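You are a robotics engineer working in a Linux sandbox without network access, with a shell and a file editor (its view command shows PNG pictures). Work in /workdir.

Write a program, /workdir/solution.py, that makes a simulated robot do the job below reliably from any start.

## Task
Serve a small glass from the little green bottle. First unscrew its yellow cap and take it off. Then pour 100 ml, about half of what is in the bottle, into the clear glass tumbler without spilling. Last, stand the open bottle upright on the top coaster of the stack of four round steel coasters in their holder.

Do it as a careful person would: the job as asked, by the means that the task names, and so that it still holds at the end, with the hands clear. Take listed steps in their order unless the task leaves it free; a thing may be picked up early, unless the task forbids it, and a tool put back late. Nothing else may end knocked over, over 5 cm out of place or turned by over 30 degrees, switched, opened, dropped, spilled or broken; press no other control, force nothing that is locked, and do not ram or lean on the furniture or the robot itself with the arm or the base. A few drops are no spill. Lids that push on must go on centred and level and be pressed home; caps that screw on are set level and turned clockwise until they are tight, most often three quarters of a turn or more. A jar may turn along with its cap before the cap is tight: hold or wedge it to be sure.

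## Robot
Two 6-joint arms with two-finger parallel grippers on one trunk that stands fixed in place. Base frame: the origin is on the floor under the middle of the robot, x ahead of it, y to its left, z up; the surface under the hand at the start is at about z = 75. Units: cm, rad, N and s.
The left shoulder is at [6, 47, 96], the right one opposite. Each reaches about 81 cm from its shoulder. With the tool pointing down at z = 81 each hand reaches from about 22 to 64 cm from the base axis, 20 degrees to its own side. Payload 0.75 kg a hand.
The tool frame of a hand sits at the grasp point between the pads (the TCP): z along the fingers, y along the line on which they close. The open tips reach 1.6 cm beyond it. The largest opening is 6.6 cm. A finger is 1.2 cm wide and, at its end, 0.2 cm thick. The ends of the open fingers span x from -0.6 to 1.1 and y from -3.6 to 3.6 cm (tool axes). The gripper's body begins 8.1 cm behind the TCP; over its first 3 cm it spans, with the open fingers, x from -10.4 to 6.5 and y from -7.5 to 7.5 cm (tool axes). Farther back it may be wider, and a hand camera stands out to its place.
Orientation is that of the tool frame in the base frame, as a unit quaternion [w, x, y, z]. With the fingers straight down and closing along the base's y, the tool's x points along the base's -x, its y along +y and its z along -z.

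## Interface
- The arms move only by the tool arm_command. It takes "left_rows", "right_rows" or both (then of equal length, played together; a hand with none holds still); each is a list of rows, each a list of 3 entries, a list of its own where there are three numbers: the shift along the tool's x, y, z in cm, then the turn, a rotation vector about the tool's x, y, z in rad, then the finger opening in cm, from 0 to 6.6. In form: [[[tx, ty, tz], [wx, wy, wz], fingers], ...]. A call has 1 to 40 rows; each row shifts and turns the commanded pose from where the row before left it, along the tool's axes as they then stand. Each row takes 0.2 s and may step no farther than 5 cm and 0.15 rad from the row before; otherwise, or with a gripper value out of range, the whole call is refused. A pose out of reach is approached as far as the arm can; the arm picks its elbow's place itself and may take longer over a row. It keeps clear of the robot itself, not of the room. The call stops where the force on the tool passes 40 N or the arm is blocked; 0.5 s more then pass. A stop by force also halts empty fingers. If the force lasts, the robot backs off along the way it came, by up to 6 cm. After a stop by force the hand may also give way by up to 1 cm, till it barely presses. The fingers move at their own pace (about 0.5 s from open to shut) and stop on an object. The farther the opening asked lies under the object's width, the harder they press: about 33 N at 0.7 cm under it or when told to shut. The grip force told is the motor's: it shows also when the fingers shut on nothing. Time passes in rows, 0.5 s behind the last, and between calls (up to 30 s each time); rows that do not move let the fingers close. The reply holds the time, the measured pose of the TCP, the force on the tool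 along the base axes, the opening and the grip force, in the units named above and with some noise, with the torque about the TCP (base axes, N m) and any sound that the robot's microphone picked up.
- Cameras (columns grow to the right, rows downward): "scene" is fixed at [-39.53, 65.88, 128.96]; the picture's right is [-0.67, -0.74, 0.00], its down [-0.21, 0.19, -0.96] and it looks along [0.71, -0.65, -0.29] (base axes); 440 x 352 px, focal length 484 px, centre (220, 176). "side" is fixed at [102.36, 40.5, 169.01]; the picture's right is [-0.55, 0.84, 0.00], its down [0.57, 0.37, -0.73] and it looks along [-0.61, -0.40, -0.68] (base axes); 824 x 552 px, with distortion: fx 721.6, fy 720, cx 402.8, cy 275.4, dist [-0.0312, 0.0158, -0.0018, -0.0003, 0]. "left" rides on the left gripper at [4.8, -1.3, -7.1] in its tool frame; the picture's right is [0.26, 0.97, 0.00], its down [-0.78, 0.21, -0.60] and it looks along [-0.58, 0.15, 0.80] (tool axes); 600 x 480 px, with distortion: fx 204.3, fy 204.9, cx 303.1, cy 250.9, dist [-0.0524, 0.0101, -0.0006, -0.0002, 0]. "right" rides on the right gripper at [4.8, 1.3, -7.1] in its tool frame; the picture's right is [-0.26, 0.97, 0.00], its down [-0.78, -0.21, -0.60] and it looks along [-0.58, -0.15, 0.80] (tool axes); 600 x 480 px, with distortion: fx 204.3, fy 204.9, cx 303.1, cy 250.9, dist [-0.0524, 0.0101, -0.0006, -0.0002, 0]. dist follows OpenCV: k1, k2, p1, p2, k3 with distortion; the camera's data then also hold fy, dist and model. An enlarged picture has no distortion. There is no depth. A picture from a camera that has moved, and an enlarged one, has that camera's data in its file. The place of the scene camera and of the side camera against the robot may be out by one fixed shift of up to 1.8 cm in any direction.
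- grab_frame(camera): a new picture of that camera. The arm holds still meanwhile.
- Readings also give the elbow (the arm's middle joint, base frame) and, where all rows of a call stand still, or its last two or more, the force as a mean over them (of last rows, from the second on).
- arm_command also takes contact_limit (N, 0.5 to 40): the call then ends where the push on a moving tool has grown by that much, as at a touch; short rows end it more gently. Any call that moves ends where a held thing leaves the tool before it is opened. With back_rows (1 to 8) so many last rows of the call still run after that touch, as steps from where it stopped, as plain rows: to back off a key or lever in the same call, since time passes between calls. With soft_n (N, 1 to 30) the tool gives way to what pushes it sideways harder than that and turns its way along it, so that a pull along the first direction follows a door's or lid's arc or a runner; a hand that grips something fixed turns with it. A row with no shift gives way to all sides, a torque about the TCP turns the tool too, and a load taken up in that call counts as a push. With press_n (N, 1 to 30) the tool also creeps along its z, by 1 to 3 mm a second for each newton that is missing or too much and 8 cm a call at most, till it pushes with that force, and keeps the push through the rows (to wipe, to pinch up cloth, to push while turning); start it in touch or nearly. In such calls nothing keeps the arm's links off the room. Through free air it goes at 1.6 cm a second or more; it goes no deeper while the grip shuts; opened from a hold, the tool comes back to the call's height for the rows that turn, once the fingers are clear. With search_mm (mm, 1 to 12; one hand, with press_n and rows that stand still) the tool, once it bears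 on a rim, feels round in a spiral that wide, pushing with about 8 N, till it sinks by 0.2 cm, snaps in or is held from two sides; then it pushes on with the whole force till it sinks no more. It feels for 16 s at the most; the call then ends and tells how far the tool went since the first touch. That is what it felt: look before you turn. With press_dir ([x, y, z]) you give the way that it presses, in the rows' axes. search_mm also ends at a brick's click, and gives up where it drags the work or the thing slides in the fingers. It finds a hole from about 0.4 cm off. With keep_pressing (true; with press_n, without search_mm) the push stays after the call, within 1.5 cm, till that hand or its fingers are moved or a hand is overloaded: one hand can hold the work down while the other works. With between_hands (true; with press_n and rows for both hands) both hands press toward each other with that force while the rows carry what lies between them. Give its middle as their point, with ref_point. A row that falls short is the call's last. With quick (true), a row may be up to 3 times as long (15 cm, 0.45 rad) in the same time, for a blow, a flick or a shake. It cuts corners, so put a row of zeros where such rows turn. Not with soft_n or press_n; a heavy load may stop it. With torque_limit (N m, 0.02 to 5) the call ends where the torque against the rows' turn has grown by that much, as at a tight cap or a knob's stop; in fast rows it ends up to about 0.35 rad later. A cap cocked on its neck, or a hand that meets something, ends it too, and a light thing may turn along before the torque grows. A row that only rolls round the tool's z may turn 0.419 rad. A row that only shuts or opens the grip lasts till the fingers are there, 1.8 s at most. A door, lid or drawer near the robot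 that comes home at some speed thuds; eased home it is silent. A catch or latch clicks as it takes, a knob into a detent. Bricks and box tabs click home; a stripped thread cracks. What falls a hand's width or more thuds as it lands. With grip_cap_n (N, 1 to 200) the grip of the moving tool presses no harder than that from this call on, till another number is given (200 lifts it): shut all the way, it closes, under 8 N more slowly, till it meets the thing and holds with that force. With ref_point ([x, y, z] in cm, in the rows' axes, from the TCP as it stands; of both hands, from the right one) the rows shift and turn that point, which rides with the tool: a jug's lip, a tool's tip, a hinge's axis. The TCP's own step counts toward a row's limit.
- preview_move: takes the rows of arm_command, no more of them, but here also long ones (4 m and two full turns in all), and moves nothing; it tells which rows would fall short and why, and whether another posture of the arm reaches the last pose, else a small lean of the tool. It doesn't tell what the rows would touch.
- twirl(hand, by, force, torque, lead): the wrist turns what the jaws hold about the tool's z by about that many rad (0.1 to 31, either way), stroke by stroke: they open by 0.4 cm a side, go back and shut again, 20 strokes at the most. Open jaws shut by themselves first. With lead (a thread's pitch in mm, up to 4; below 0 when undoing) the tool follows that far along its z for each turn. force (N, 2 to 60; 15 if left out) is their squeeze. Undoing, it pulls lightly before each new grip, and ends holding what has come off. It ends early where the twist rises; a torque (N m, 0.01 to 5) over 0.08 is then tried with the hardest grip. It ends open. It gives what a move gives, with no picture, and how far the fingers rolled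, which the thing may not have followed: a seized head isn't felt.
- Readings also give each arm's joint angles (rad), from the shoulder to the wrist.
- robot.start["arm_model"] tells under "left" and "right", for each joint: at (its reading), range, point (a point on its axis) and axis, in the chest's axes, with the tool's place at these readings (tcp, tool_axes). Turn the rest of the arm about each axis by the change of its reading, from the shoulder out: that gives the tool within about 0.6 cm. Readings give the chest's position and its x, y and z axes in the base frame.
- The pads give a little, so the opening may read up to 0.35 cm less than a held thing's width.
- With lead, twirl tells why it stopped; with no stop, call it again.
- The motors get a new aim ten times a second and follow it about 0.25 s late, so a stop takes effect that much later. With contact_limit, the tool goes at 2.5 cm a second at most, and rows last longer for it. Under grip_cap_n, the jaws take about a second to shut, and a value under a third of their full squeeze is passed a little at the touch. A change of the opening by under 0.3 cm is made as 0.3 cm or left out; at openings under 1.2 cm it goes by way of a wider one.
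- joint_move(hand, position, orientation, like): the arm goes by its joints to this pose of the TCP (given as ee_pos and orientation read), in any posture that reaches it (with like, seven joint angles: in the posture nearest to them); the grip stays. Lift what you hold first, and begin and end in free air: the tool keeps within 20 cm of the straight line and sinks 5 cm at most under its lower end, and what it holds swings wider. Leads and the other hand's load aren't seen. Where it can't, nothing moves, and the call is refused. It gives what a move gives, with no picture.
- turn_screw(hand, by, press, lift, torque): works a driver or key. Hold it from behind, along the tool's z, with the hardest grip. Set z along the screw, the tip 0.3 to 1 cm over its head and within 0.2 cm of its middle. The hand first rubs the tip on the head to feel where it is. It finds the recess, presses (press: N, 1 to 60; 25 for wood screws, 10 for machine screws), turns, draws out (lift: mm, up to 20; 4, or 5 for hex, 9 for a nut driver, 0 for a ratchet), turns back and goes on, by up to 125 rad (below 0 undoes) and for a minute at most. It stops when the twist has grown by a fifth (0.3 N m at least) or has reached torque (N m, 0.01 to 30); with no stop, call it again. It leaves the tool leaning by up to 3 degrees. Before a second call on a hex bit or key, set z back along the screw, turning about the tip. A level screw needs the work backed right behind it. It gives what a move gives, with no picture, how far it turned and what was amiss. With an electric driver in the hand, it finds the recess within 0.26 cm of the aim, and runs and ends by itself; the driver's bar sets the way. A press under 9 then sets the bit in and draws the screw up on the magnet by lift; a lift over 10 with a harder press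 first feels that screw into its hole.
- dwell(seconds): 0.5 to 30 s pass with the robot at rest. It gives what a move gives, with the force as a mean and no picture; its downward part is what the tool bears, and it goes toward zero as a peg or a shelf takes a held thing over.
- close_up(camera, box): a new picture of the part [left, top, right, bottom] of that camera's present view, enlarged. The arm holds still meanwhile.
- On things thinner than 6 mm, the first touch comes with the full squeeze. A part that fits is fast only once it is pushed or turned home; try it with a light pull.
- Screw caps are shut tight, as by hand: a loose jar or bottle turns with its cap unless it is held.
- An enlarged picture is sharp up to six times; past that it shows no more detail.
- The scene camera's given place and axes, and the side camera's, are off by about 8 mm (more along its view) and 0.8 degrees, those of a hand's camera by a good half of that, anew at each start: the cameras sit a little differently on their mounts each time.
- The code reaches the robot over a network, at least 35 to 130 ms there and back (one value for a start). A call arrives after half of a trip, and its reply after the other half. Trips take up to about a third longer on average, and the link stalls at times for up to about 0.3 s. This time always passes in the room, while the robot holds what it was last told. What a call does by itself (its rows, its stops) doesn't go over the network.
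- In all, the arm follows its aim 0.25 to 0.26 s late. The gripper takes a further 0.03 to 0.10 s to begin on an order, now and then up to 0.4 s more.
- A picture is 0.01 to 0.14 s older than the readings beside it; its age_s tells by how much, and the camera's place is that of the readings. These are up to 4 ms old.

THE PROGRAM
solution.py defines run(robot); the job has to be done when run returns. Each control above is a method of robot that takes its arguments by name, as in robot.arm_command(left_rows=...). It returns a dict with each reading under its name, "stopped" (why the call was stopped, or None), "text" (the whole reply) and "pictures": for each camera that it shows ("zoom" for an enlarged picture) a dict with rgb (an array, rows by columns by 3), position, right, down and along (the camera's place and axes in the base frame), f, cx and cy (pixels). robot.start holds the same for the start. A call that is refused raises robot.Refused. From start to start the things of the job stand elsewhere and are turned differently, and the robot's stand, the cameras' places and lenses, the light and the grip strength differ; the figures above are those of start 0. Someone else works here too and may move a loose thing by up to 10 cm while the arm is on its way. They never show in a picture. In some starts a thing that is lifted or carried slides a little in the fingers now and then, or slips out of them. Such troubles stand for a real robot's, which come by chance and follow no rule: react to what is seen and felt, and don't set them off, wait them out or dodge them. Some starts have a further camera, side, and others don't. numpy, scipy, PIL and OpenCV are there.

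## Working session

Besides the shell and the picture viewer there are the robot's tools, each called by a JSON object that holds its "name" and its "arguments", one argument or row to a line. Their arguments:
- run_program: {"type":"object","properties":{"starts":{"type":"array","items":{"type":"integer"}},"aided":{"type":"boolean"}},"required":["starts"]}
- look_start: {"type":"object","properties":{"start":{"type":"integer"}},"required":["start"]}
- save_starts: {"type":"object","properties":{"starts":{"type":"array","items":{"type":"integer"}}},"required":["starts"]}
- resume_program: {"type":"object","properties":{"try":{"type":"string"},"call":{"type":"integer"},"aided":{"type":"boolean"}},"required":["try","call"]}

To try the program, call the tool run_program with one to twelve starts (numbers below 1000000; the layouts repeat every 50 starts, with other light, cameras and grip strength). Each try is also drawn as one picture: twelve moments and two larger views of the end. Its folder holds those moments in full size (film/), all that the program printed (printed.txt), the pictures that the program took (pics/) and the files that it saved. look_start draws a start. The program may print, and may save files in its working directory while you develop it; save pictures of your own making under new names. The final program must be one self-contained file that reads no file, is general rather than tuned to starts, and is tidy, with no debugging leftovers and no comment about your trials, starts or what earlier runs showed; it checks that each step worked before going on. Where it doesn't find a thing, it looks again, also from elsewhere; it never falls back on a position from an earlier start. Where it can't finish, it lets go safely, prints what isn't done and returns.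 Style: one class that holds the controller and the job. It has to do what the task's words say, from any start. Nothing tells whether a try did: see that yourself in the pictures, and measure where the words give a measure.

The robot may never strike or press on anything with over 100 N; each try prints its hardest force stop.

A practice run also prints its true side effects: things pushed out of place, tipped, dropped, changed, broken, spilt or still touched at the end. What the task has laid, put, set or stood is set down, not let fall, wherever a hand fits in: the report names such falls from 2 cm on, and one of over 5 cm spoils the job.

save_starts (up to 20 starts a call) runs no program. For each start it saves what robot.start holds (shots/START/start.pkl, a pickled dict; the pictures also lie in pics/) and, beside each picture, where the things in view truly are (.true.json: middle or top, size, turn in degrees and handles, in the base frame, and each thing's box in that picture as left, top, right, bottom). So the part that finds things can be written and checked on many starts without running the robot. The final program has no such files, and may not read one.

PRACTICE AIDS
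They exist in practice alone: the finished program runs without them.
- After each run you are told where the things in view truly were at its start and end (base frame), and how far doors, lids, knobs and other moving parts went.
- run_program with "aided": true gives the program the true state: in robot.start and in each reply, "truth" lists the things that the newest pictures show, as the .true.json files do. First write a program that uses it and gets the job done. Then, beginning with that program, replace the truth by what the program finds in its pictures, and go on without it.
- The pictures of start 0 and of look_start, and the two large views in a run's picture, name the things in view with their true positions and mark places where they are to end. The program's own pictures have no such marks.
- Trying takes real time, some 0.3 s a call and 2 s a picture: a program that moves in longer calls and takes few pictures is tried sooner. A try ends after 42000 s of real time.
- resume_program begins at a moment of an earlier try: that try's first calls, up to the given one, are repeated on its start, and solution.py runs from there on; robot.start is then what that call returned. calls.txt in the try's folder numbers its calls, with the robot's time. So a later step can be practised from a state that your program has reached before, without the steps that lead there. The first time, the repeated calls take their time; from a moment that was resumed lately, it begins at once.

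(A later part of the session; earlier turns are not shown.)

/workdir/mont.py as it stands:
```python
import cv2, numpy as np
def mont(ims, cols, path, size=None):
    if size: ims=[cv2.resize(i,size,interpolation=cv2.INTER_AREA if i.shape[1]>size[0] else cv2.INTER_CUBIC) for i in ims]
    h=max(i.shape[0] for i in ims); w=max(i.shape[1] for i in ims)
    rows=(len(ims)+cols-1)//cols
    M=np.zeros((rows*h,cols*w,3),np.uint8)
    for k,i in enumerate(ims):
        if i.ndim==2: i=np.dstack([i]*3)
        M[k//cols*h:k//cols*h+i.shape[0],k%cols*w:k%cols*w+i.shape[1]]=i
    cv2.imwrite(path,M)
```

View /workdir/v/h.png

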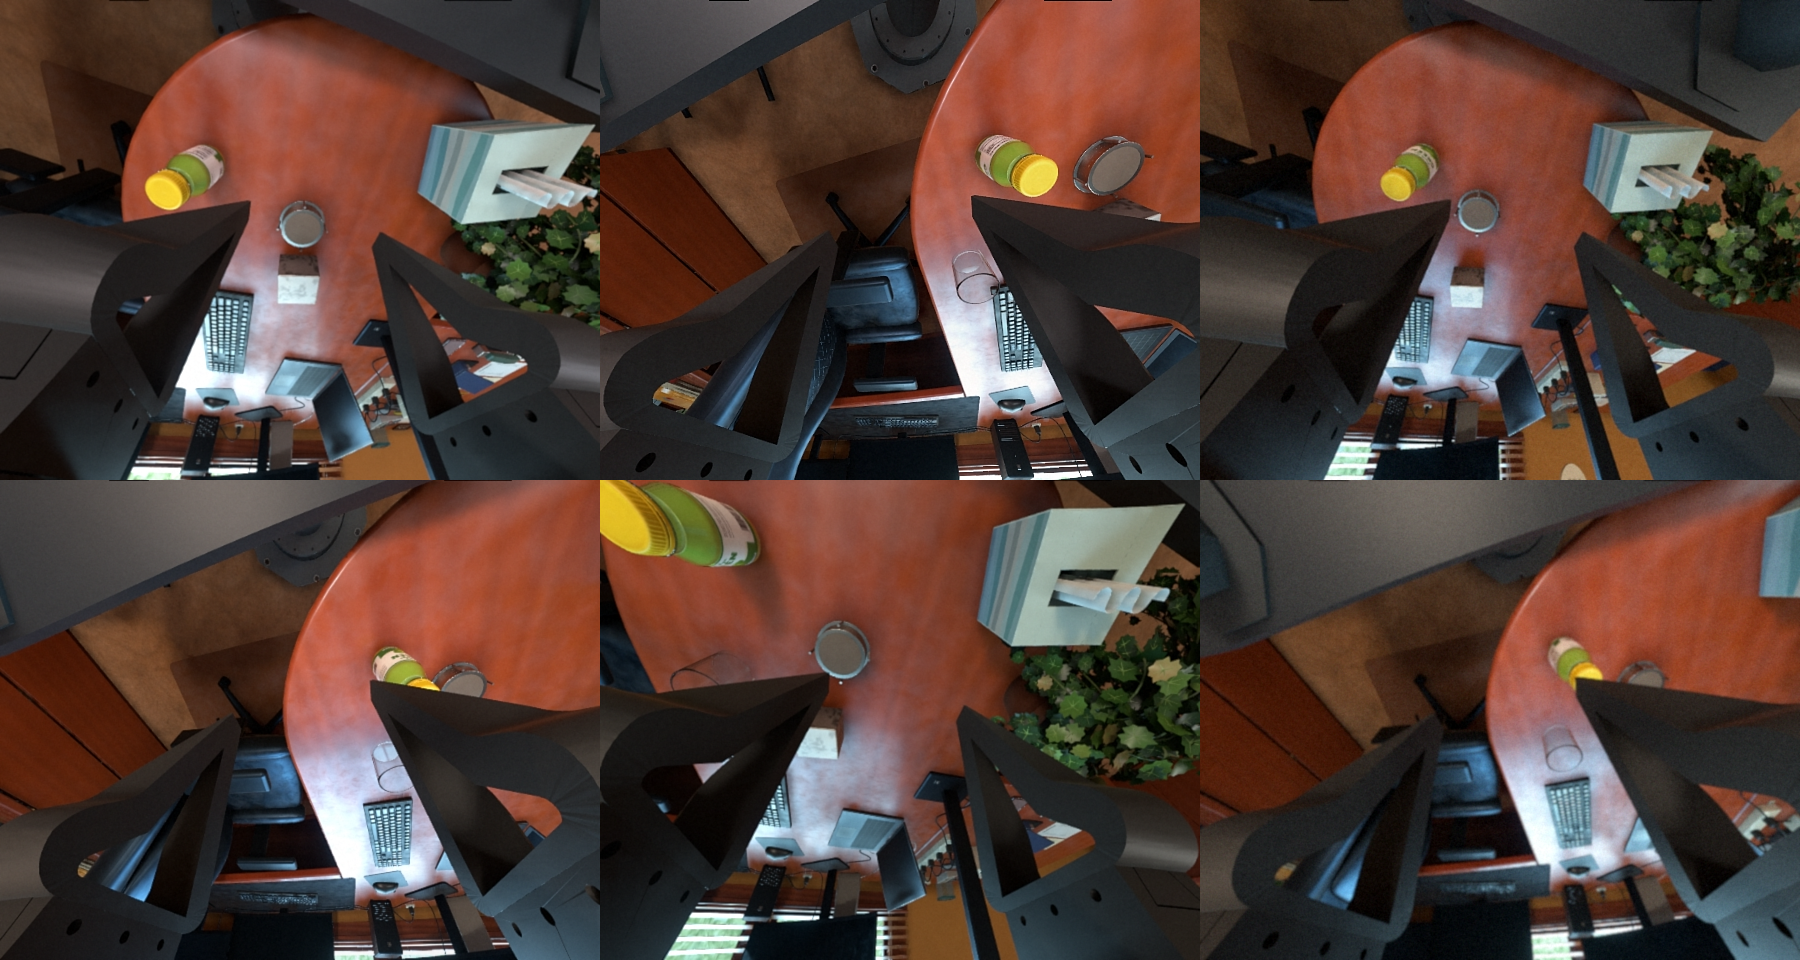

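{"name": "run_program", "arguments": {
  "starts": [4],
  "aided": true
}}

```text
start 4: the program crashed; ended at 0 s after 3 calls; force stops 0; side effects: none; picture: runs/003_start4/film.png
truly, at the start (base frame, cm): smoothie bottle middle [35.6, -3.4, 82.4], turned 47.0 degrees; tumbler middle [46.5, 4.4, 79.6], turned 167.0 degrees; steel coaster middle [46.0, 19.0, 77.7], turned -90.0 degrees; lid middle [35.6, -3.4, 89.4], turned 47.0 degrees; steel coaster middle [46.0, 19.0, 77.0], turned -90.0 degrees; steel coaster middle [46.0, 19.0, 76.3], turned -90.0 degrees; steel coaster middle [46.0, 19.0, 75.6], turned -90.0 degrees; paper tissue middle [27.3, 42.5, 87.3], its own corners [[26.3, 44.9, 81.0], [28.1, 39.9, 81.0], [28.4, 39.6, 93.5], [26.4, 45.6, 93.5]], 5% lying open; coaster holder middle [46.0, 19.0, 76.8], turned -90.0 degrees; tissue box middle [27.2, 42.5, 81.4], turned -70.0 degrees; marble paperweight middle [63.5, 11.9, 78.6], turned -80.0 degrees
truly, at the end (base frame, cm): smoothie bottle middle [35.6, -3.4, 82.4], turned 47.0 degrees; tumbler middle [46.5, 4.4, 79.6], turned 167.0 degrees; steel coaster middle [46.0, 19.0, 77.7], turned -90.0 degrees; lid middle [35.6, -3.4, 89.4], turned 47.0 degrees; steel coaster middle [46.0, 19.0, 77.0], turned -90.0 degrees; steel coaster middle [46.0, 19.0, 76.3], turned -90.0 degrees; steel coaster middle [46.0, 19.0, 75.6], turned -90.0 degrees; paper tissue middle [27.3, 42.5, 87.3], its own corners [[26.3, 44.9, 81.0], [28.1, 39.9, 81.0], [28.4, 39.6, 93.5], [26.4, 45.6, 93.5]], 5% lying open; coaster holder middle [46.0, 19.0, 76.8], turned -90.0 degrees; tissue box middle [27.2, 42.5, 81.4], turned -70.0 degrees; marble paperweight middle [63.5, 11.9, 78.6], turned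 -80.0 degrees
ilt': 0, 'foot_top_z': [77.4, 78.1]}
{'name': 'lid', 'centre': [35.6, -3.4, 89.4], 'size': [4.1, 4.1, 1.5], 'yaw': 47.0, 'tilt': 0, 'foot_top_z': [88.6, 90.1]}
{'name': 'steel coaster', 'centre': [46.0, 19.0, 77.0], 'size': [8.2, 8.2, 0.7], 'yaw': -90.0, 'tilt': 0, 'foot_top_z': [76.7, 77.4]}
{'name': 'steel coaster', 'centre': [46.0, 19.0, 76.3], 'size': [8.2, 8.2, 0.7], 'yaw': -90.0, 'tilt': 0, 'foot_top_z': [76.0, 76.7]}
{'name': 'steel coaster', 'centre': [46.0, 19.0, 75.6], 'size': [8.2, 8.2, 0.7], 'yaw': -90.0, 'tilt': 0, 'foot_top_z': [75.3, 76.0]}
{'name': 'paper tissue', 'centre': [27.3, 42.5, 87.3], 'corners': [[28.4, 39.6, 93.5], [26.4, 45.6, 93.5], [25.7, 44.8, 86.5], [27.7, 39.6, 93.5]], 'top_z': 93.5, 'own_corners': [[26.3, 44.9, 81.0], [28.1, 39.9, 81.0], [28.4, 39.6, 93.5], [26.4, 45.6, 93.5]], 'lies_open': 0.05}
{'name': 'coaster holder', 'centre': [46.0, 19.0, 76.8], 'size': [9.7, 9.7, 3.6], 'yaw': -90.0, 'tilt': 0, 'foot_top_z': [75.0, 78.6]}
{'name': 'tissue box', 'centre': [27.2, 42.5, 81.4], 'size': [11.4, 11.4, 12.8], 'yaw': -70.0, 'tilt': 0, 'foot_top_z': [75.0, 87.8]}
{'name': 'marble paperweight', 'centre': [63.5, 11.9, 78.6], 'size': [8.5, 8.5, 7.2], 'yaw': -80.0, 'tilt': 0, 'foot_top_z': [75.0, 82.2]}
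['Refused', 'start']
3.91 times; it has an f, cx and cy of its own
{'position': array([ 57.45,  71.42, 109.2 ]), 'right': array([-0.942 ,  0.3355,  0.    ]), 'down': array([ 0.0664,  0.1863, -0.9802]), 'along': array([-0.3289, -0.9234, -0.1978]), 'f': 1580.4, 'cx': 310.0, 'cy': -31.3, 'age_s': 0.034, 'rgb': (352, 440, 3)} ['zoom']
5.03 times; it has an f, cx and cy of its own
{'position': array([ 57.45,  71.42, 109.2 ]), 'right': array([-0.942 ,  0.3355,  0.    ]), 'down': array([ 0.0664,  0.1863, -0.9802]), 'along': array([-0.3289, -0.9234, -0.1978]), 'f': 2032.0, 'cx': 567.0, 'cy': -271.5, 'age_s': 0.037, 'rgb': (352, 440, 3)} ['zoom']
Traceback (most recent call last):
  File "solution.py", line 12, in run
    r=robot.close_up(camera='scene',box=[int(u-h),int(v-h),int(u+h),int(v+h)])
Refused: 357 is not a number from 0 to 352
```

```bash
cd /workdir; sed -i 's/box=\[int(u-h),int(v-h),int(u+h),int(v+h)\]/box=[int(u-h),int(v-h),int(u+h),min(352,int(v+h))]/' solution.py; sed -i "/for t in s.get/d" solution.py; ls runs/003_start4 runs/003_start4/*
```

```text
runs/003_start4/calls.txt
runs/003_start4/film.png
runs/003_start4/printed.txt
runs/003_start4/solution.py

runs/003_start4:
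calls.txt
film
film.png
pics
printed.txt
solution.py

runs/003_start4/film:
00_0s.png
01_0s.png
02_0s.png
03_0s.png
04_0s.png
05_0s.png
06_0s.png
07_0s.png
08_0s.png
09_0s.png
10_0s.png
11_0s.png

runs/003_start4/pics:
000_left.json
000_left.png
000_right.json
000_right.png
000_scene.json
000_scene.png
000_side.json
000_side.png
001_zoom.json
001_zoom.png
002_zoom.json
002_zoom.png
```

{"name": "run_program", "arguments": {
  "starts": [4],
  "aided": true
}}

```text
start 4: the program ran to its end; ended at 15 s after 24 calls; force stops 0; side effects: none; picture: runs/004_start4/film.png
truly, at the start (base frame, cm): smoothie bottle middle [35.6, -3.4, 82.4], turned 47.0 degrees; tumbler middle [46.5, 4.4, 79.6], turned 167.0 degrees; steel coaster middle [46.0, 19.0, 77.7], turned -90.0 degrees; lid middle [35.6, -3.4, 89.4], turned 47.0 degrees; steel coaster middle [46.0, 19.0, 77.0], turned -90.0 degrees; steel coaster middle [46.0, 19.0, 76.3], turned -90.0 degrees; steel coaster middle [46.0, 19.0, 75.6], turned -90.0 degrees; paper tissue middle [27.3, 42.5, 87.3], its own corners [[26.3, 44.9, 81.0], [28.1, 39.9, 81.0], [28.4, 39.6, 93.5], [26.4, 45.6, 93.5]], 5% lying open; coaster holder middle [46.0, 19.0, 76.8], turned -90.0 degrees; tissue box middle [27.2, 42.5, 81.4], turned -70.0 degrees; marble paperweight middle [63.5, 11.9, 78.6], turned -80.0 degrees
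truly, at the end (base frame, cm): smoothie bottle middle [35.6, -3.4, 82.4], turned 47.0 degrees; tumbler middle [46.5, 4.4, 79.6], turned 167.0 degrees; steel coaster middle [46.0, 19.0, 77.7], turned -90.0 degrees; lid middle [35.6, -3.4, 89.4], turned 47.0 degrees; steel coaster middle [46.0, 19.0, 77.0], turned -90.0 degrees; steel coaster middle [46.0, 19.0, 76.3], turned -90.0 degrees; steel coaster middle [46.0, 19.0, 75.6], turned -90.0 degrees; paper tissue middle [27.3, 42.5, 87.3], its own corners [[26.3, 44.9, 81.0], [28.1, 39.9, 81.0], [28.4, 39.6, 93.5], [26.4, 45.6, 93.5]], 5% lying open; coaster holder middle [46.0, 19.0, 76.8], turned -90.0 degrees; tissue box middle [27.2, 42.5, 81.4], turned -70.0 degrees; marble paperweight middle [63.5, 11.9, 78.6], turned -80.0 degrees
rt by 43.0 cm and 0.0 rad; no clear posture reaches the last pose from here)', 'truth': [{'name': 'smoothie bottle', 'centre': [35.6, -3.4, 82.4], 'size': [5.6, 5.6, 14.8], 'yaw': 47.0, 'tilt': 0, 'foot_top_z': [75.0, 89.8]}, {'name': 'tumbler', 'centre': [46.5, 4.4, 79.6], 'size': [8.0, 7.8, 9.2], 'yaw': 167.0, 'tilt': 0, 'foot_top_z': [75.0, 84.2]}, {'name': 'steel coaster', 'centre': [46.0, 19.0, 77.7], 'size': [8.2, 8.2, 0.7], 'yaw': -90.0, 'tilt': 0, 'foot_top_z': [77.4, 78.1]}, {'name': 'lid', 'centre': [35.6, -3.4, 89.4], 'size': [4.1, 4.1, 1.5], 'yaw': 47.0, 'tilt': 0, 'foot_top_z': [88.6, 90.1]}, {'name': 'steel coaster', 'centre': [46.0, 19.0, 77.0], 'size': [8.2, 8.2, 0.7], 'yaw': -90.0, 'tilt': 0, 'foot_top_z': [76.7, 77.4]}, {'name': 'steel coaster', 'centre': [46.0, 19.0, 76.3], 'size': [8.2, 8.2, 0.7], 'yaw': -90.0, 'tilt': 0, 'foot_top_z': [76.0, 76.7]}, {'name': 'steel coaster', 'centre': [46.0, 19.0, 75.6], 'size': [8.2, 8.2, 0.7], 'yaw': -90.0, 'tilt': 0, 'foot_top_z':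 [75.3, 76.0]}, {'name': 'paper tissue', 'centre': [27.3, 42.5, 87.3], 'corners': [[28.4, 39.6, 93.5], [26.4, 45.6, 93.5], [25.7, 44.8, 86.5], [27.7, 39.6, 93.5]], 'top_z': 93.5, 'own_corners': [[26.3, 44.9, 81.0], [28.1, 39.9, 81.0], [28.4, 39.6, 93.5], [26.4, 45.6, 93.5]], 'lies_open': 0.05}, {'name': 'coaster holder', 'centre': [46.0, 19.0, 76.8], 'size': [9.7, 9.7, 3.6], 'yaw': -90.0, 'tilt': 0, 'foot_top_z': [75.0, 78.6]}, {'name': 'tissue box', 'centre': [27.2, 42.5, 81.4], 'size': [11.4, 11.4, 12.8], 'yaw': -70.0, 'tilt': 0, 'foot_top_z': [75.0, 87.8]}, {'name': 'marble paperweight', 'centre': [63.5, 11.9, 78.6], 'size': [8.5, 8.5, 7.2], 'yaw': -80.0, 'tilt': 0, 'foot_top_z': [75.0, 82.2]}], 'pictures': {}}
taken
{'position': array([ 22.29,  -9.14, 112.8 ]), 'right': array([ 0.2552,  0.9665, -0.0272]), 'down': array([ 0.7826, -0.1899,  0.5929]), 'along': array([ 0.5679, -0.1726, -0.8048]), 'f': 386.1, 'cx': 203.3, 'cy': 301.6, 'age_s': 0.047, 'rgb': (479, 600, 3)}
{'position': array([ 22.29,  -9.14, 112.8 ]), 'right': array([ 0.2552,  0.9665, -0.0272]), 'down': array([ 0.7825, -0.1899,  0.593 ]), 'along': array([ 0.5679, -0.1726, -0.8048]), 'f': 190.5, 'cx': 302.7, 'cy': 249.2, 'age_s': 0.051, 'rgb': (479, 600, 3)}
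{'position': array([ 22.29,  -9.14, 112.8 ]), 'right': array([ 0.2552,  0.9665, -0.0272]), 'down': array([ 0.7825, -0.1899,  0.593 ]), 'along': array([ 0.5679, -0.1726, -0.8048]), 'f': 2438.5, 'cx': 37.2, 'cy': 608.4, 'age_s': 0.054, 'rgb': (479, 600, 3)}
```

```bash
cd /workdir; cut -c1-420 runs/004_start4/printed.txt; ls runs/004_start4/pics; cat runs/004_start4/calls.txt | cut -c1-150 | head -30; python3 - <<'E'
from mont import *
import glob
f=sorted(glob.glob('runs/004_start4/pics/*zoom.png'))
mont([cv2.resize(cv2.imread(x),None,fx=1.36,fy=1.36) if k<3 else cv2.imread(x) for k,x in enumerate(f)],3,'v/h.png')
E
```

```text
['stopped', 'text', 't', 'left_ee_pos', 'left_orientation', 'left_force', 'left_moment', 'left_gripper_width', 'left_grip_force', 'left_joint angles', 'left_elbow', 'right_ee_pos', 'right_orientation', 'right_force', 'right_moment', 'right_gripper_width', 'right_grip_force', 'right_joint angles', 'right_elbow', 'chest position', 'chest axes', 'truth', 'pictures', 'arm_model']
['Refused', 'start']
3.91 times; it has an f, cx and cy of its own
{'position': array([ 57.45,  71.42, 109.2 ]), 'right': array([-0.942 ,  0.3355,  0.    ]), 'down': array([ 0.0664,  0.1863, -0.9802]), 'along': array([-0.3289, -0.9234, -0.1978]), 'f': 1580.4, 'cx': 310.0, 'cy': -31.3, 'age_s': 0.024, 'rgb': (352, 440, 3)} ['zoom']
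5.03 times; it has an f, cx and cy of its own
{'position': array([ 57.45,  71.42, 109.2 ]), 'right': array([-0.942 ,  0.3355,  0.    ]), 'down': array([ 0.0664,  0.1863, -0.9802]), 'along': array([-0.3289, -0.9234, -0.1978]), 'f': 2032.0, 'cx': 567.0, 'cy': -271.5, 'age_s': 0.027, 'rgb': (352, 440, 3)} ['zoom']
5.42 times; it has an f, cx and cy of its own
{'position': array([ 57.45,  71.42, 109.2 ]), 'right': array([-0.942 ,  0.3355,  0.    ]), 'down': array([ 0.0664,  0.1863, -0.9802]), 'along': array([-0.3289, -0.9234, -0.1978]), 'f': 2188.3, 'cx': 474.5, 'cy': -601.1, 'age_s': 0.031, 'rgb': (352, 440, 3)} ['zoom']
1.2 [26.83, -10.97, 108.31] [-0.004, -0.001, 1.0, -0.004] []
2.2 [26.83, -10.98, 108.31] [-0.004, -0.001, 1.0, -0.004] []
3.1 [26.84, -10.98, 108.32] [-0.004, -0.001, 1.0, -0.004] []
4.1 [26.93, -14.64, 107.82] [-0.01, 0.0, 1.0, -0.012] [10.5, 18.0, 9.3] []
5.1 [26.87, -18.67, 107.98] [-0.01, 0.0, 1.0, -0.011] [9.6, 14.1, 9.3] []
6.0 [26.89, -22.64, 108.06] [-0.01, 0.0, 1.0, -0.01] [10.2, 12.7, 8.2] []
7.0 [26.74, -19.34, 108.56] [-0.003, -0.001, 1.0, -0.002] [-9.1, -12.4, -9.6] []
8.0 [26.9, -15.37, 108.44] [-0.003, -0.001, 1.0, -0.002] [-8.9, -15.1, -11.7] []
8.9 [26.85, -11.38, 108.48] [-0.003, -0.001, 1.0, -0.003] [-9.8, -17.3, -12.1] []
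9.9 [26.86, -11.23, 112.47] [-0.003, -0.001, 1.0, -0.002] [-8.9, -18.0, -14.1] []
10.9 [26.77, -11.15, 116.56] [-0.003, -0.001, 1.0, -0.003] [-11.6, -20.2, -18.9] []
11.8 [26.72, -11.13, 118.87] [0.002, -0.001, 1.0, 0.001] [-12.4, -23.5, -22.8] []
12.8 [27.11, -10.49, 113.75] [-0.006, 0.0, 1.0, -0.013] [14.8, 22.9, 15.2] []
13.8 [27.04, -10.53, 109.82] [-0.006, 0.0, 1.0, -0.013] [12.0, 20.8, 10.6] []
14.8 [27.06, -10.63, 105.79] [-0.006, 0.0, 1.0, -0.013] [10.1, 21.2, 8.7] []
t: 14.8
left_ee_pos: [31.84, 15.54, 104.83]
left_orientation: [-0.004, 0.001, 1.0, 0.004]
left_force: [-0.1, 1.2, -0.8]
left_moment: [-0.11, -0.02, -0.01]
left_gripper_width: 6.6
left_grip_force: 0.0
left_joint angles: [0.883, 0.169, 0.0, 1.393, 0.0, 1.59, 0.881]
left_elbow: [12.89, 38.59, 124.59]
right_ee_pos: [27.06, -10.63, 105.79]
right_orientation: [-0.006, 0.0, 1.0, -0.013]
right_force: [10.1, 21.2, 8.7]
right_moment: [-0.26, 0.26, 0.0]
right_gripper_width: 6.6
right_grip_force: 0.2
right_joint angles: [1.047, 0.23, 0.0, 1.278, -0.002, 1.663, 1.045]
right_elbow: [12.31, -36.1, 123.8]
right joints allow a turn about the tool's z of: [1.92, -4.014]
chest position: [0.0, -0.02, 96.01]
chest axes: [[1.0, 0.0, 0.0], [0.0, 1.0, 0.0], [0.0, 0.0, 1.0]]
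{'stopped': None, 'text': 'right hand would fall short: row 1 (row 1: the arm is stretched; short by 18.0 cm and 0.0 rad; no clear posture reaches the last pose from here)', 'right hand would fall short': 'row 1 (row 1: the arm is stretched; short by 18.0 cm and 0.0 rad; no clear posture reaches the last pose from here)', 'truth': [{'name': 'smoothie bottle', 'centre': [35.6, -3.4, 82.4], 'size': [5.6, 5.6, 14.8], 'y
{'stopped': None, 'text': 'right hand would fall short: row 1 (row 1: the arm is stretched; short by 43.0 cm and 0.0 rad; no clear posture reaches the last pose from here)', 'right hand would fall short': 'row 1 (row 1: the arm is stretched; short by 43.0 cm and 0.0 rad; no clear posture reaches the last pose from here)', 'truth': [{'name': 'smoothie bottle', 'centre': [35.6, -3.4, 82.4], 'size': [5.6, 5.6, 14.8], 'y
taken
{'position': array([ 22.29,  -9.14, 112.8 ]), 'right': array([ 0.2552,  0.9665, -0.0272]), 'down': array([ 0.7826, -0.1899,  0.5929]), 'along': array([ 0.5679, -0.1726, -0.8048]), 'f': 386.1, 'cx': 203.3, 'cy': 301.6, 'age_s': 0.047, 'rgb': (479, 600, 3)}
{'position': array([ 22.29,  -9.14, 112.8 ]), 'right': array([ 0.2552,  0.9665, -0.0272]), 'down': array([ 0.7825, -0.1899,  0.593 ]), 'along': array([ 0.5679, -0.1726, -0.8048]), 'f': 190.5, 'cx': 302.7, 'cy': 249.2, 'age_s': 0.051, 'rgb': (479, 600, 3)}
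{'position': array([ 22.29,  -9.14, 112.8 ]), 'right': array([ 0.2552,  0.9665, -0.0272]), 'down': array([ 0.7825, -0.1899,  0.593 ]), 'along': array([ 0.5679, -0.1726, -0.8048]), 'f': 2438.5, 'cx': 37.2, 'cy': 608.4, 'age_s': 0.054, 'rgb': (479, 600, 3)}
000_left.json
000_left.png
000_right.json
000_right.png
000_scene.json
000_scene.png
000_side.json
000_side.png
001_zoom.json
001_zoom.png
002_zoom.json
002_zoom.png
003_zoom.json
003_zoom.png
023_right.json
023_right.png
024_zoom.json
024_zoom.png
025_zoom.json
025_zoom.png
026_zoom.json
026_zoom.png
1 0.1 s close_up
2 0.1 s close_up
3 0.2 s close_up
4 1.2 s arm_command
5 2.2 s arm_command
6 3.1 s arm_command
7 4.1 s arm_command
8 5.1 s arm_command
9 6.0 s arm_command
10 7.0 s arm_command
11 8.0 s arm_command
12 8.9 s arm_command
13 9.9 s arm_command
14 10.9 s arm_command
15 11.8 s arm_command
16 12.8 s arm_command
17 13.8 s arm_command
18 14.8 s arm_command
19 14.8 s preview_move
20 14.9 s preview_move
21 14.9 s grab_frame
22 15.0 s close_up
23 15.1 s close_up
24 15.2 s close_up
```

View /workdir/v/h.png

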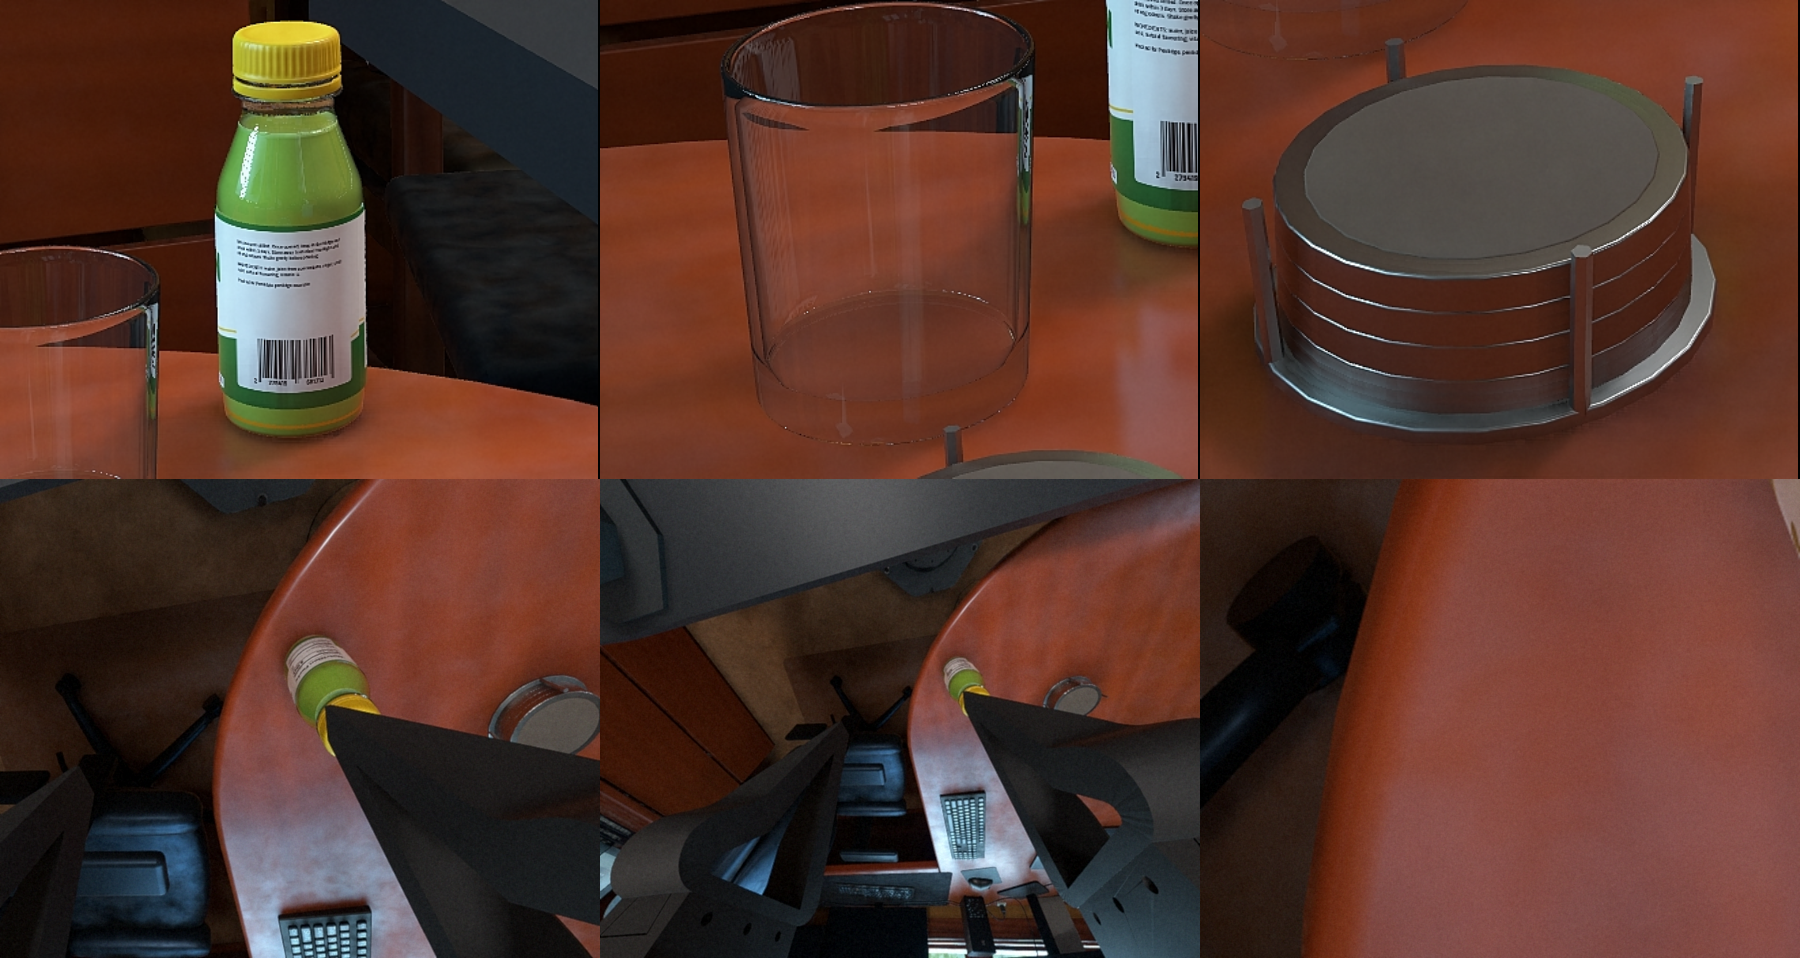

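```bash
cd /workdir; cat > base.py <<'E'
import numpy as np, pickle, cv2
from scipy.spatial.transform import Rotation as Rot

UP=np.array([0,0,1.0])
def rot(v): return Rot.from_rotvec(np.asarray(v,float)).as_matrix()
def rotvec(R): return Rot.from_matrix(R).as_rotvec()
def unit(v): return np.asarray(v,float)/np.linalg.norm(v)
def frame(yaw,pitch,roll=0.0):
    z=np.array([np.cos(yaw)*np.cos(pitch),np.sin(yaw)*np.cos(pitch),-np.sin(pitch)])
    y=np.array([-np.sin(yaw),np.cos(yaw),0])
    return np.column_stack([np.cross(y,z),y,z])@rot([0,0,roll])
J=[0,1,3,4,5,6]
class Kin:
    def __init__(s,m,chest):
        s.at=np.array(m['at'])[J]; s.ax=np.array([unit(m['axis'][j]) for j in J]); s.pt=np.array(m['point'])[J]+chest
        s.rng=np.array(m['range'])[J]; s.p0=np.array(m['tcp'])+chest
        s.R0=Rot.from_matrix(np.array(m['tool_axes']).T).as_matrix()
    def fk(s,q,jac=False):
        R=np.eye(3); t=np.zeros(3); A=[];P=[]
        for a,p,d in zip(s.ax,s.pt,q-s.at):
            A.append(R@a);P.append(R@p+t)
            Q=rot(a*d); t=t+R@(p-Q@p); R=R@Q
        p=R@s.p0+t
        if jac:
            A=np.array(A);P=np.array(P)
            return p,R@s.R0,np.vstack([np.cross(A,p-P).T,A.T]),P
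        return p,R@s.R0
    def ik(s,p,R,q):
        q=np.array(q,float)
        for i in range(60):
            a,B,Jm,_=s.fk(q,True)
            e=np.r_[p-a,20*rotvec(R@B.T)]; Jm[3:]*=20
            if np.linalg.norm(e)<1e-3: break
            d=np.linalg.solve(Jm.T@Jm+0.3*np.eye(6),Jm.T@e)
            q=q+d*min(1,0.3/np.abs(d).max())
        return q,np.linalg.norm(e)
class Ctl:
    def __init__(s,robot):
        s.robot=robot; s.r=robot.start; s.log=[]
        s.kin={h:Kin(s.r['arm_model'][h],np.array(s.r['chest position'])) for h in('left','right')}
        s.cmd={h:s.pose(h) for h in s.kin}; s.grip={h:s.r[h+'_gripper_width'] for h in s.kin}
        s.truth={}
        s.note(s.r,'start')
    def note(s,r,name):
        for t in r.get('truth',[]):
            if t['name']!='steel coaster': s.truth[t['name']]=t
        if 'left_ee_pos' in r: s.r=r
        s.log.append(dict(name=name,r=r,last={k:v for k,v in s.r.items() if k not in('pictures','truth','text')},cmd={h:(c[0].copy(),c[1].copy()) for h,c in s.cmd.items()}))
        if r.get('stopped'): print('STOP',name,r['stopped'])
        return r
    def call(s,name,**k): return s.note(getattr(s.robot,name)(**k),name)
    def pose(s,h):
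        w,x,y,z=s.r[h+'_orientation']
        return np.array(s.r[h+'_ee_pos'],float),Rot.from_quat([x,y,z,w]).as_matrix()
    def q(s,h): return np.array(s.r[h+'_joint angles'])[J]
    def path(s,h,poses,grip=None,**k):
        if grip is not None: s.grip[h]=grip
        rows=[];p,R=s.cmd[h]
        for a,B in poses:
            rows.append([(R.T@(a-p)).tolist(),rotvec(R.T@B).tolist(),s.grip[h]]); p,R=a,B
        for i in range(0,len(rows),40):
            s.cmd[h]=poses[min(i+40,len(rows))-1]
            r=s.call('arm_command',**{h+'_rows':rows[i:i+40]},**k)
            if r['stopped'] or 'short' in r['text']:
                print(r['text'][-300:]); s.cmd[h]=s.pose(h); break
        return r
    def line(s,h,p,R=None,v=2.5,w=0.12,**k):
        a,A=s.cmd[h]; R=A if R is None else R; p=np.array(p,float)
        d=rotvec(A.T@R); n=int(max(1,np.ceil(np.linalg.norm(p-a)/v),np.ceil(np.linalg.norm(d)/w)))
        return s.path(h,[(a+(p-a)*i/n,A@rot(d*i/n)) for i in range(1,n+1)]+[(p,R)],**k)
    def radial(s,h,p,pitch,roll=0,dyaw=0):
        d=np.array(p)-s.kin[h].pt[1]
        return frame(np.arctan2(d[1],d[0])+dyaw,pitch,roll)
    def jpath(s,h,p,R,q1=None):
        K=s.kin[h]; q0,_=K.ik(*s.cmd[h],s.q(h))
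        if q1 is None: q1=q0
        q1,e=K.ik(np.array(p,float),R,q1)
        if e>0.3: print('unreachable',p,e); return
        n=int(np.ceil(max(np.abs(q1-q0)/np.array([.05,.05,.05,.08,.06,.1]))))+1
        return s.path(h,[K.fk(q0+(q1-q0)*i/n) for i in range(1,n+1)]+[K.fk(q1)])
    def show(s,h,tag=''):
        p,R=s.pose(h); a,A=s.cmd[h]; qc,_=s.kin[h].ik(a,A,s.q(h)); f=s.kin[h].fk(s.q(h))
        print(tag,h,'t',s.r['t'],'p',p,'dp',(p-a).round(2),'dR',np.degrees(rotvec(R@A.T)).round(1),'q',s.q(h),'dq',np.degrees(s.q(h)-qc).round(2),'fk',(f[0]-p).round(2),'F',s.r[h+'_force'],'w',s.r[h+'_gripper_width'],s.r[h+'_grip_force'])
    def save(s): pickle.dump(s.log,open('log.pkl','wb'))
np.set_printoptions(suppress=True,linewidth=250,precision=3)
E
cat > exp.py <<'E'
def run(robot):
    c=Ctl(robot)
    try:
        D=np.radians
        print(robot.grab_frame(camera='left')['truth'][0])
        c.line('right',[30,-28,106])
        for p,pitch,roll in [([28,12,108],90,0),([30,12,108],70,0),([32,12,106],50,0),([34,12,102],30,0),([36,12,98],15,0),([28,20,92],15,0),([36,12,98],15,0),([50,4,98],15,0),([56,-2,98],15,0),([56,-2,98],15,-40),([56,-2,98],15,-80),([56,-2,98],15,40),([46,14,98],15,0),([46,14,104],60,0)]:
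            c.jpath('left',p,c.radial('left',p,D(pitch),D(roll)),np.r_[c.q('left')[:3],0,c.q('left')[4],0]); c.show('left')
            c.call('grab_frame',camera='left')
        c.call('grab_frame',camera='side')
    finally: c.save()
E
cat base.py exp.py > solution.py
```

```text
(no output)
```

{"name": "run_program", "arguments": {
  "starts": [4],
  "aided": true
}}

```text
start 4: the program ran to its end; ended at 51 s after 31 calls; force stops 0; side effects: none; picture: runs/005_start4/film.png
truly, at the start (base frame, cm): smoothie bottle middle [35.6, -3.4, 82.4], turned 47.0 degrees; tumbler middle [46.5, 4.4, 79.6], turned 167.0 degrees; steel coaster middle [46.0, 19.0, 77.7], turned -90.0 degrees; lid middle [35.6, -3.4, 89.4], turned 47.0 degrees; steel coaster middle [46.0, 19.0, 77.0], turned -90.0 degrees; steel coaster middle [46.0, 19.0, 76.3], turned -90.0 degrees; steel coaster middle [46.0, 19.0, 75.6], turned -90.0 degrees; paper tissue middle [27.3, 42.5, 87.3], its own corners [[26.3, 44.9, 81.0], [28.1, 39.9, 81.0], [28.4, 39.6, 93.5], [26.4, 45.6, 93.5]], 5% lying open; coaster holder middle [46.0, 19.0, 76.8], turned -90.0 degrees; tissue box middle [27.2, 42.5, 81.4], turned -70.0 degrees; marble paperweight middle [63.5, 11.9, 78.6], turned -80.0 degrees
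truly, at the end (base frame, cm): smoothie bottle middle [35.6, -3.4, 82.4], turned 47.0 degrees; tumbler middle [46.5, 4.4, 79.6], turned 167.0 degrees; steel coaster middle [46.0, 19.0, 77.7], turned -90.0 degrees; lid middle [35.6, -3.4, 89.4], turned 47.0 degrees; steel coaster middle [46.0, 19.0, 77.0], turned -90.0 degrees; steel coaster middle [46.0, 19.0, 76.3], turned -90.0 degrees; steel coaster middle [46.0, 19.0, 75.6], turned -90.0 degrees; coaster holder middle [46.0, 19.0, 76.8], turned -90.0 degrees; marble paperweight middle [63.5, 11.9, 78.6], turned -80.0 degrees; paper tissue middle [27.3, 42.5, 87.3], its own corners [[26.3, 44.9, 81.0], [28.1, 39.9, 81.0], [28.4, 39.6, 93.5], [26.4, 45.6, 93.5]], 5% lying open; near keyboard escape key middle [75.9, 1.3, 77.2], slid to -0.0 (shut 0.0, open 0.4); tissue box middle [27.2, 42.5, 81.4], turned -70.0 degrees; near keyboard accent key middle [75.9, -1.2, 77.1], slid to -0.0 (shut 0.0, open 0.4); desk lamp arm middle [79.5, 32.6, 123.5], turned to -0.0 degrees (shut 0.0, open 60.0); near keyboard function one key middle [78.1, 1.4, 77.2], slid to -0.0 (shut 0.0, open 0.4); near keyboard tab key middle [76.4, -3.1, 77.0], slid to -0.0 (shut 0.0, open 0.4)
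truly, parts that move: near keyboard escape key slides from 0 (shut) to 4 (open) mm: -0 at the start, -0 to -0 on the way, -0 at the end; near keyboard accent key slides from 0 (shut) to 4 (open) mm: -0 at the start, -0 to -0 on the way, -0 at the end; near keyboard tab key slides from 0 (shut) to 4 (open) mm: -0 at the start, -0 to -0 on the way, -0 at the end; near keyboard caps key slides from 0 (shut) to 4 (open) mm: -0 at the start, -0 to -0 on the way, -0 at the end; near keyboard function one key slides from 0 (shut) to 4 (open) mm: -0 at the start, -0 to -0 on the way, -0 at the end; near keyboard one key slides from 0 (shut) to 4 (open) mm: -0 at the start, -0 to -0 on the way, -0 at the end; near keyboard ctrl key slides from 0 (shut) to 4 (open) mm: -0 at the start, -0 to -0 on the way, -0 at the end; near keyboard shift key slides from 0 (shut) to 4 (open) mm: -0 at the start, -0 to -0 on the way, -0 at the end
0.705  0.002] dq [ 0.19  1.03 -0.49 -0.28  0.47  0.15] fk [ 0.02 -0.04  0.06] F [7.7, -12.5, 4.1] w 6.6 0.1
 left t 14.2 p [ 33.97  11.85 101.5 ] dp [-0.03 -0.15 -0.5 ] dR [ 0.7  0.7 -0.1] q [ 0.899 -0.141  2.225  0.017  0.028 -0.016] dq [ 0.18  0.72 -0.4   1.05  0.64 -0.94] fk [-0.01 -0.05  0.05] F [8.0, -9.8, 0.3] w 6.6 0.0
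 left t 17.4 p [35.98 11.85 98.63] dp [-0.02 -0.15  0.63] dR [-0.3 -0.4 -0.2] q [ 0.864  0.024  2.381  0.    -0.579 -0.002] dq [ 0.12 -0.75 -0.33 -0.01  0.66 -0.06] fk [-0.01  0.03 -0.02] F [1.1, -1.6, 8.2] w 6.6 0.1
 left t 20.3 p [28.15 19.88 92.01] dp [ 0.15 -0.12  0.01] dR [-0.  -0.3 -0.2] q [ 0.885  0.031  2.812 -0.005 -1.012 -0.003] dq [-0.11  0.31 -0.36 -0.29 -0.09 -0.12] fk [-0.04 -0.05  0.01] F [2.2, -7.9, -2.6] w 6.6 0.0
 left t 23.1 p [35.79 12.16 98.2 ] dp [-0.21  0.16  0.2 ] dR [ 0.  -0.1 -0.2] q [ 0.862  0.026  2.395 -0.005 -0.588  0.003] dq [ 0.   -0.64  0.47 -0.3   0.14  0.23] fk [-0.    0.   -0.06] F [-6.5, 7.8, -1.1] w 6.6 0.1
 left t 26.8 p [49.8   4.11 98.33] dp [-0.2   0.11  0.33] dR [-0.2 -0.2 -0.4] q [ 0.773  0.421  1.777 -0.019 -0.368  0.014] dq [-0.04 -0.55  0.53 -1.1  -0.18  0.86] fk [-0.02 -0.02 -0.08] F [-11.7, 9.4, 0.6] w 6.6 0.0
 left t 29.6 p [55.98 -1.79 98.26] dp [-0.02  0.21  0.26] dR [-0.2 -0.   0. ] q [ 0.773  0.668  1.33  -0.017 -0.168  0.017] dq [-0.12 -0.5   0.36 -0.99 -0.05  1.04] fk [-0.   -0.06  0.08] F [-13.8, 15.3, 1.3] w 6.6 0.1
 left t 32.3 p [55.94 -1.92 98.12] dp [-0.06  0.08  0.12] dR [0.2 0.1 0.2] q [ 0.777  0.672  1.326  0.016 -0.161  0.682] dq [ 0.11 -0.27  0.13  1.09  0.35 -1.04] fk [-0.05 -0.07 -0.02] F [-13.4, 11.9, 2.0] w 6.6 0.2
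 left t 35.0 p [55.9  -2.   98.19] dp [-0.1   0.    0.19] dR [ 0.3 -0.2 -0.3] q [ 0.775  0.672  1.325 -0.017 -0.164  1.405] dq [ 0.   -0.27  0.08 -0.66  0.21  0.25] fk [0.03 0.01 0.01] F [-10.5, 10.0, 0.9] w 6.6 0.1
 left t 40.4 p [56.01 -1.9  98.11] dp [0.01 0.1  0.11] dR [0.  0.2 0. ] q [ 0.775  0.674  1.323  0.012 -0.161 -0.709] dq [-0.01 -0.16 -0.05  0.47  0.37 -0.36] fk [ 0.   -0.06  0.  ] F [-5.5, 6.2, 1.7] w 6.6 0.0
 left t 44.8 p [46.15 13.74 97.04] dp [ 0.15 -0.26 -0.96] dR [ 0.8  0.9 -0.2] q [ 0.691  0.208  2.162 -0.007 -0.515  0.003] dq [ 0.08  1.33 -0.61 -0.41  0.51  0.23] fk [-0.03 -0.02  0.01] F [9.2, -9.5, -5.4] w 6.6 0.1
 left t 50.9 p [ 45.94  14.26 103.93] dp [-0.06  0.26 -0.07] dR [ 0.1 -0.2 -0. ] q [ 0.688  0.199  1.471 -0.002  0.946 -0.003] dq [-0.09 -0.47  0.7  -0.11 -0.4  -0.13] fk [-0.02 -0.05  0.07] F [-8.8, 7.3, -6.4] w 6.6 0.0
```

```bash
cd /workdir; head -5 runs/005_start4/printed.txt; ls runs/005_start4; cat > dev.py <<'E'
import pickle, numpy as np, cv2, glob
from mont import mont
def load(n):
    d=glob.glob(f'runs/{n:03d}_*')[0]
    return pickle.load(open(glob.glob(d+'/**/log.pkl',recursive=True)[0],'rb'))
def proj(p,X):
    d=np.atleast_2d(X)-p['position']; z=d@p['along']; x=d@p['right']/z; y=d@p['down']/z
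    if 'dist' in p:
        k1,k2,p1,p2,k3=p['dist']; r=x*x+y*y; g=1+k1*r+k2*r*r+k3*r**3
        x,y=x*g+2*p1*x*y+p2*(r+2*x*x),y*g+p1*(r+2*y*y)+2*p2*x*y
    return np.c_[p['cx']+p['f']*x,p['cy']+p.get('fy',p['f'])*y]
def circ(c,r,z): 
    a=np.linspace(0,2*np.pi,40); return np.c_[c[0]+r*np.cos(a),c[1]+r*np.sin(a),a*0+z]
def over(p,T):
    im=p['rgb'][:,:,::-1].copy()
    for n,r,z in (('lid',2.05,90.1),('smoothie bottle',2.8,75),('tumbler',3.9,84.2),('coaster holder',4.1,78.1)):
        if n in T:
            X=circ(T[n]['centre'],r,z)
            if ((X-p['position'])@p['along']).min()>1:
                cv2.polylines(im,[np.clip(proj(p,X),-3000,3000).astype(np.int32)],True,(255,255,0),1)
    return im
E
python3 - <<'E'
from dev import *
L=load(5); T={t['name']:t for t in L[0]['r']['truth']}
ims=[over(e['r']['pictures']['left'],T) for e in L if 'left' in e['r']['pictures']]
mont(ims[:12],4,'v/h.png',(480,384))
E
```

```text
{'name': 'smoothie bottle', 'centre': [35.6, -3.4, 82.4], 'size': [5.6, 5.6, 14.8], 'yaw': 47.0, 'tilt': 0, 'foot_top_z': [75.0, 89.8]}
 left t 5.0 p [ 28.05  12.2  108.21] dp [0.05 0.2  0.21] dR [-0.3 -0.2  0.3] q [ 1.007  0.182  1.262 -0.002  1.689  0.002] dq [-0.14 -0.53  0.23 -0.11 -0.24  0.16] fk [ 0.02 -0.05  0.05] F [-8.3, 13.1, -8.8] w 6.6 0.0
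 left t 7.7 p [ 30.02  11.78 107.35] dp [ 0.02 -0.22 -0.65] dR [ 1.2  0.7 -0.3] q [ 0.974  0.01   1.548 -0.002  1.258  0.   ] dq [ 0.26  1.24 -0.66 -0.11  0.72  0.04] fk [-0.02 -0.06  0.07] F [8.6, -12.8, 7.2] w 6.6 0.1
 left t 10.7 p [ 32.05  11.81 105.41] dp [ 0.05 -0.19 -0.59] dR [ 1.   0.5 -0.1] q [ 0.935 -0.138  1.895 -0.005  0.705  0.002] dq [ 0.19  1.03 -0.49 -0.28  0.47  0.15] fk [ 0.02 -0.04  0.06] F [7.7, -12.5, 4.1] w 6.6 0.1
 left t 14.2 p [ 33.97  11.85 101.5 ] dp [-0.03 -0.15 -0.5 ] dR [ 0.7  0.7 -0.1] q [ 0.899 -0.141  2.225  0.017  0.028 -0.016] dq [ 0.18  0.72 -0.4   1.05  0.64 -0.94] fk [-0.01 -0.05  0.05] F [8.0, -9.8, 0.3] w 6.6 0.0
calls.txt
film
film.png
log.pkl
pics
printed.txt
solution.py
```

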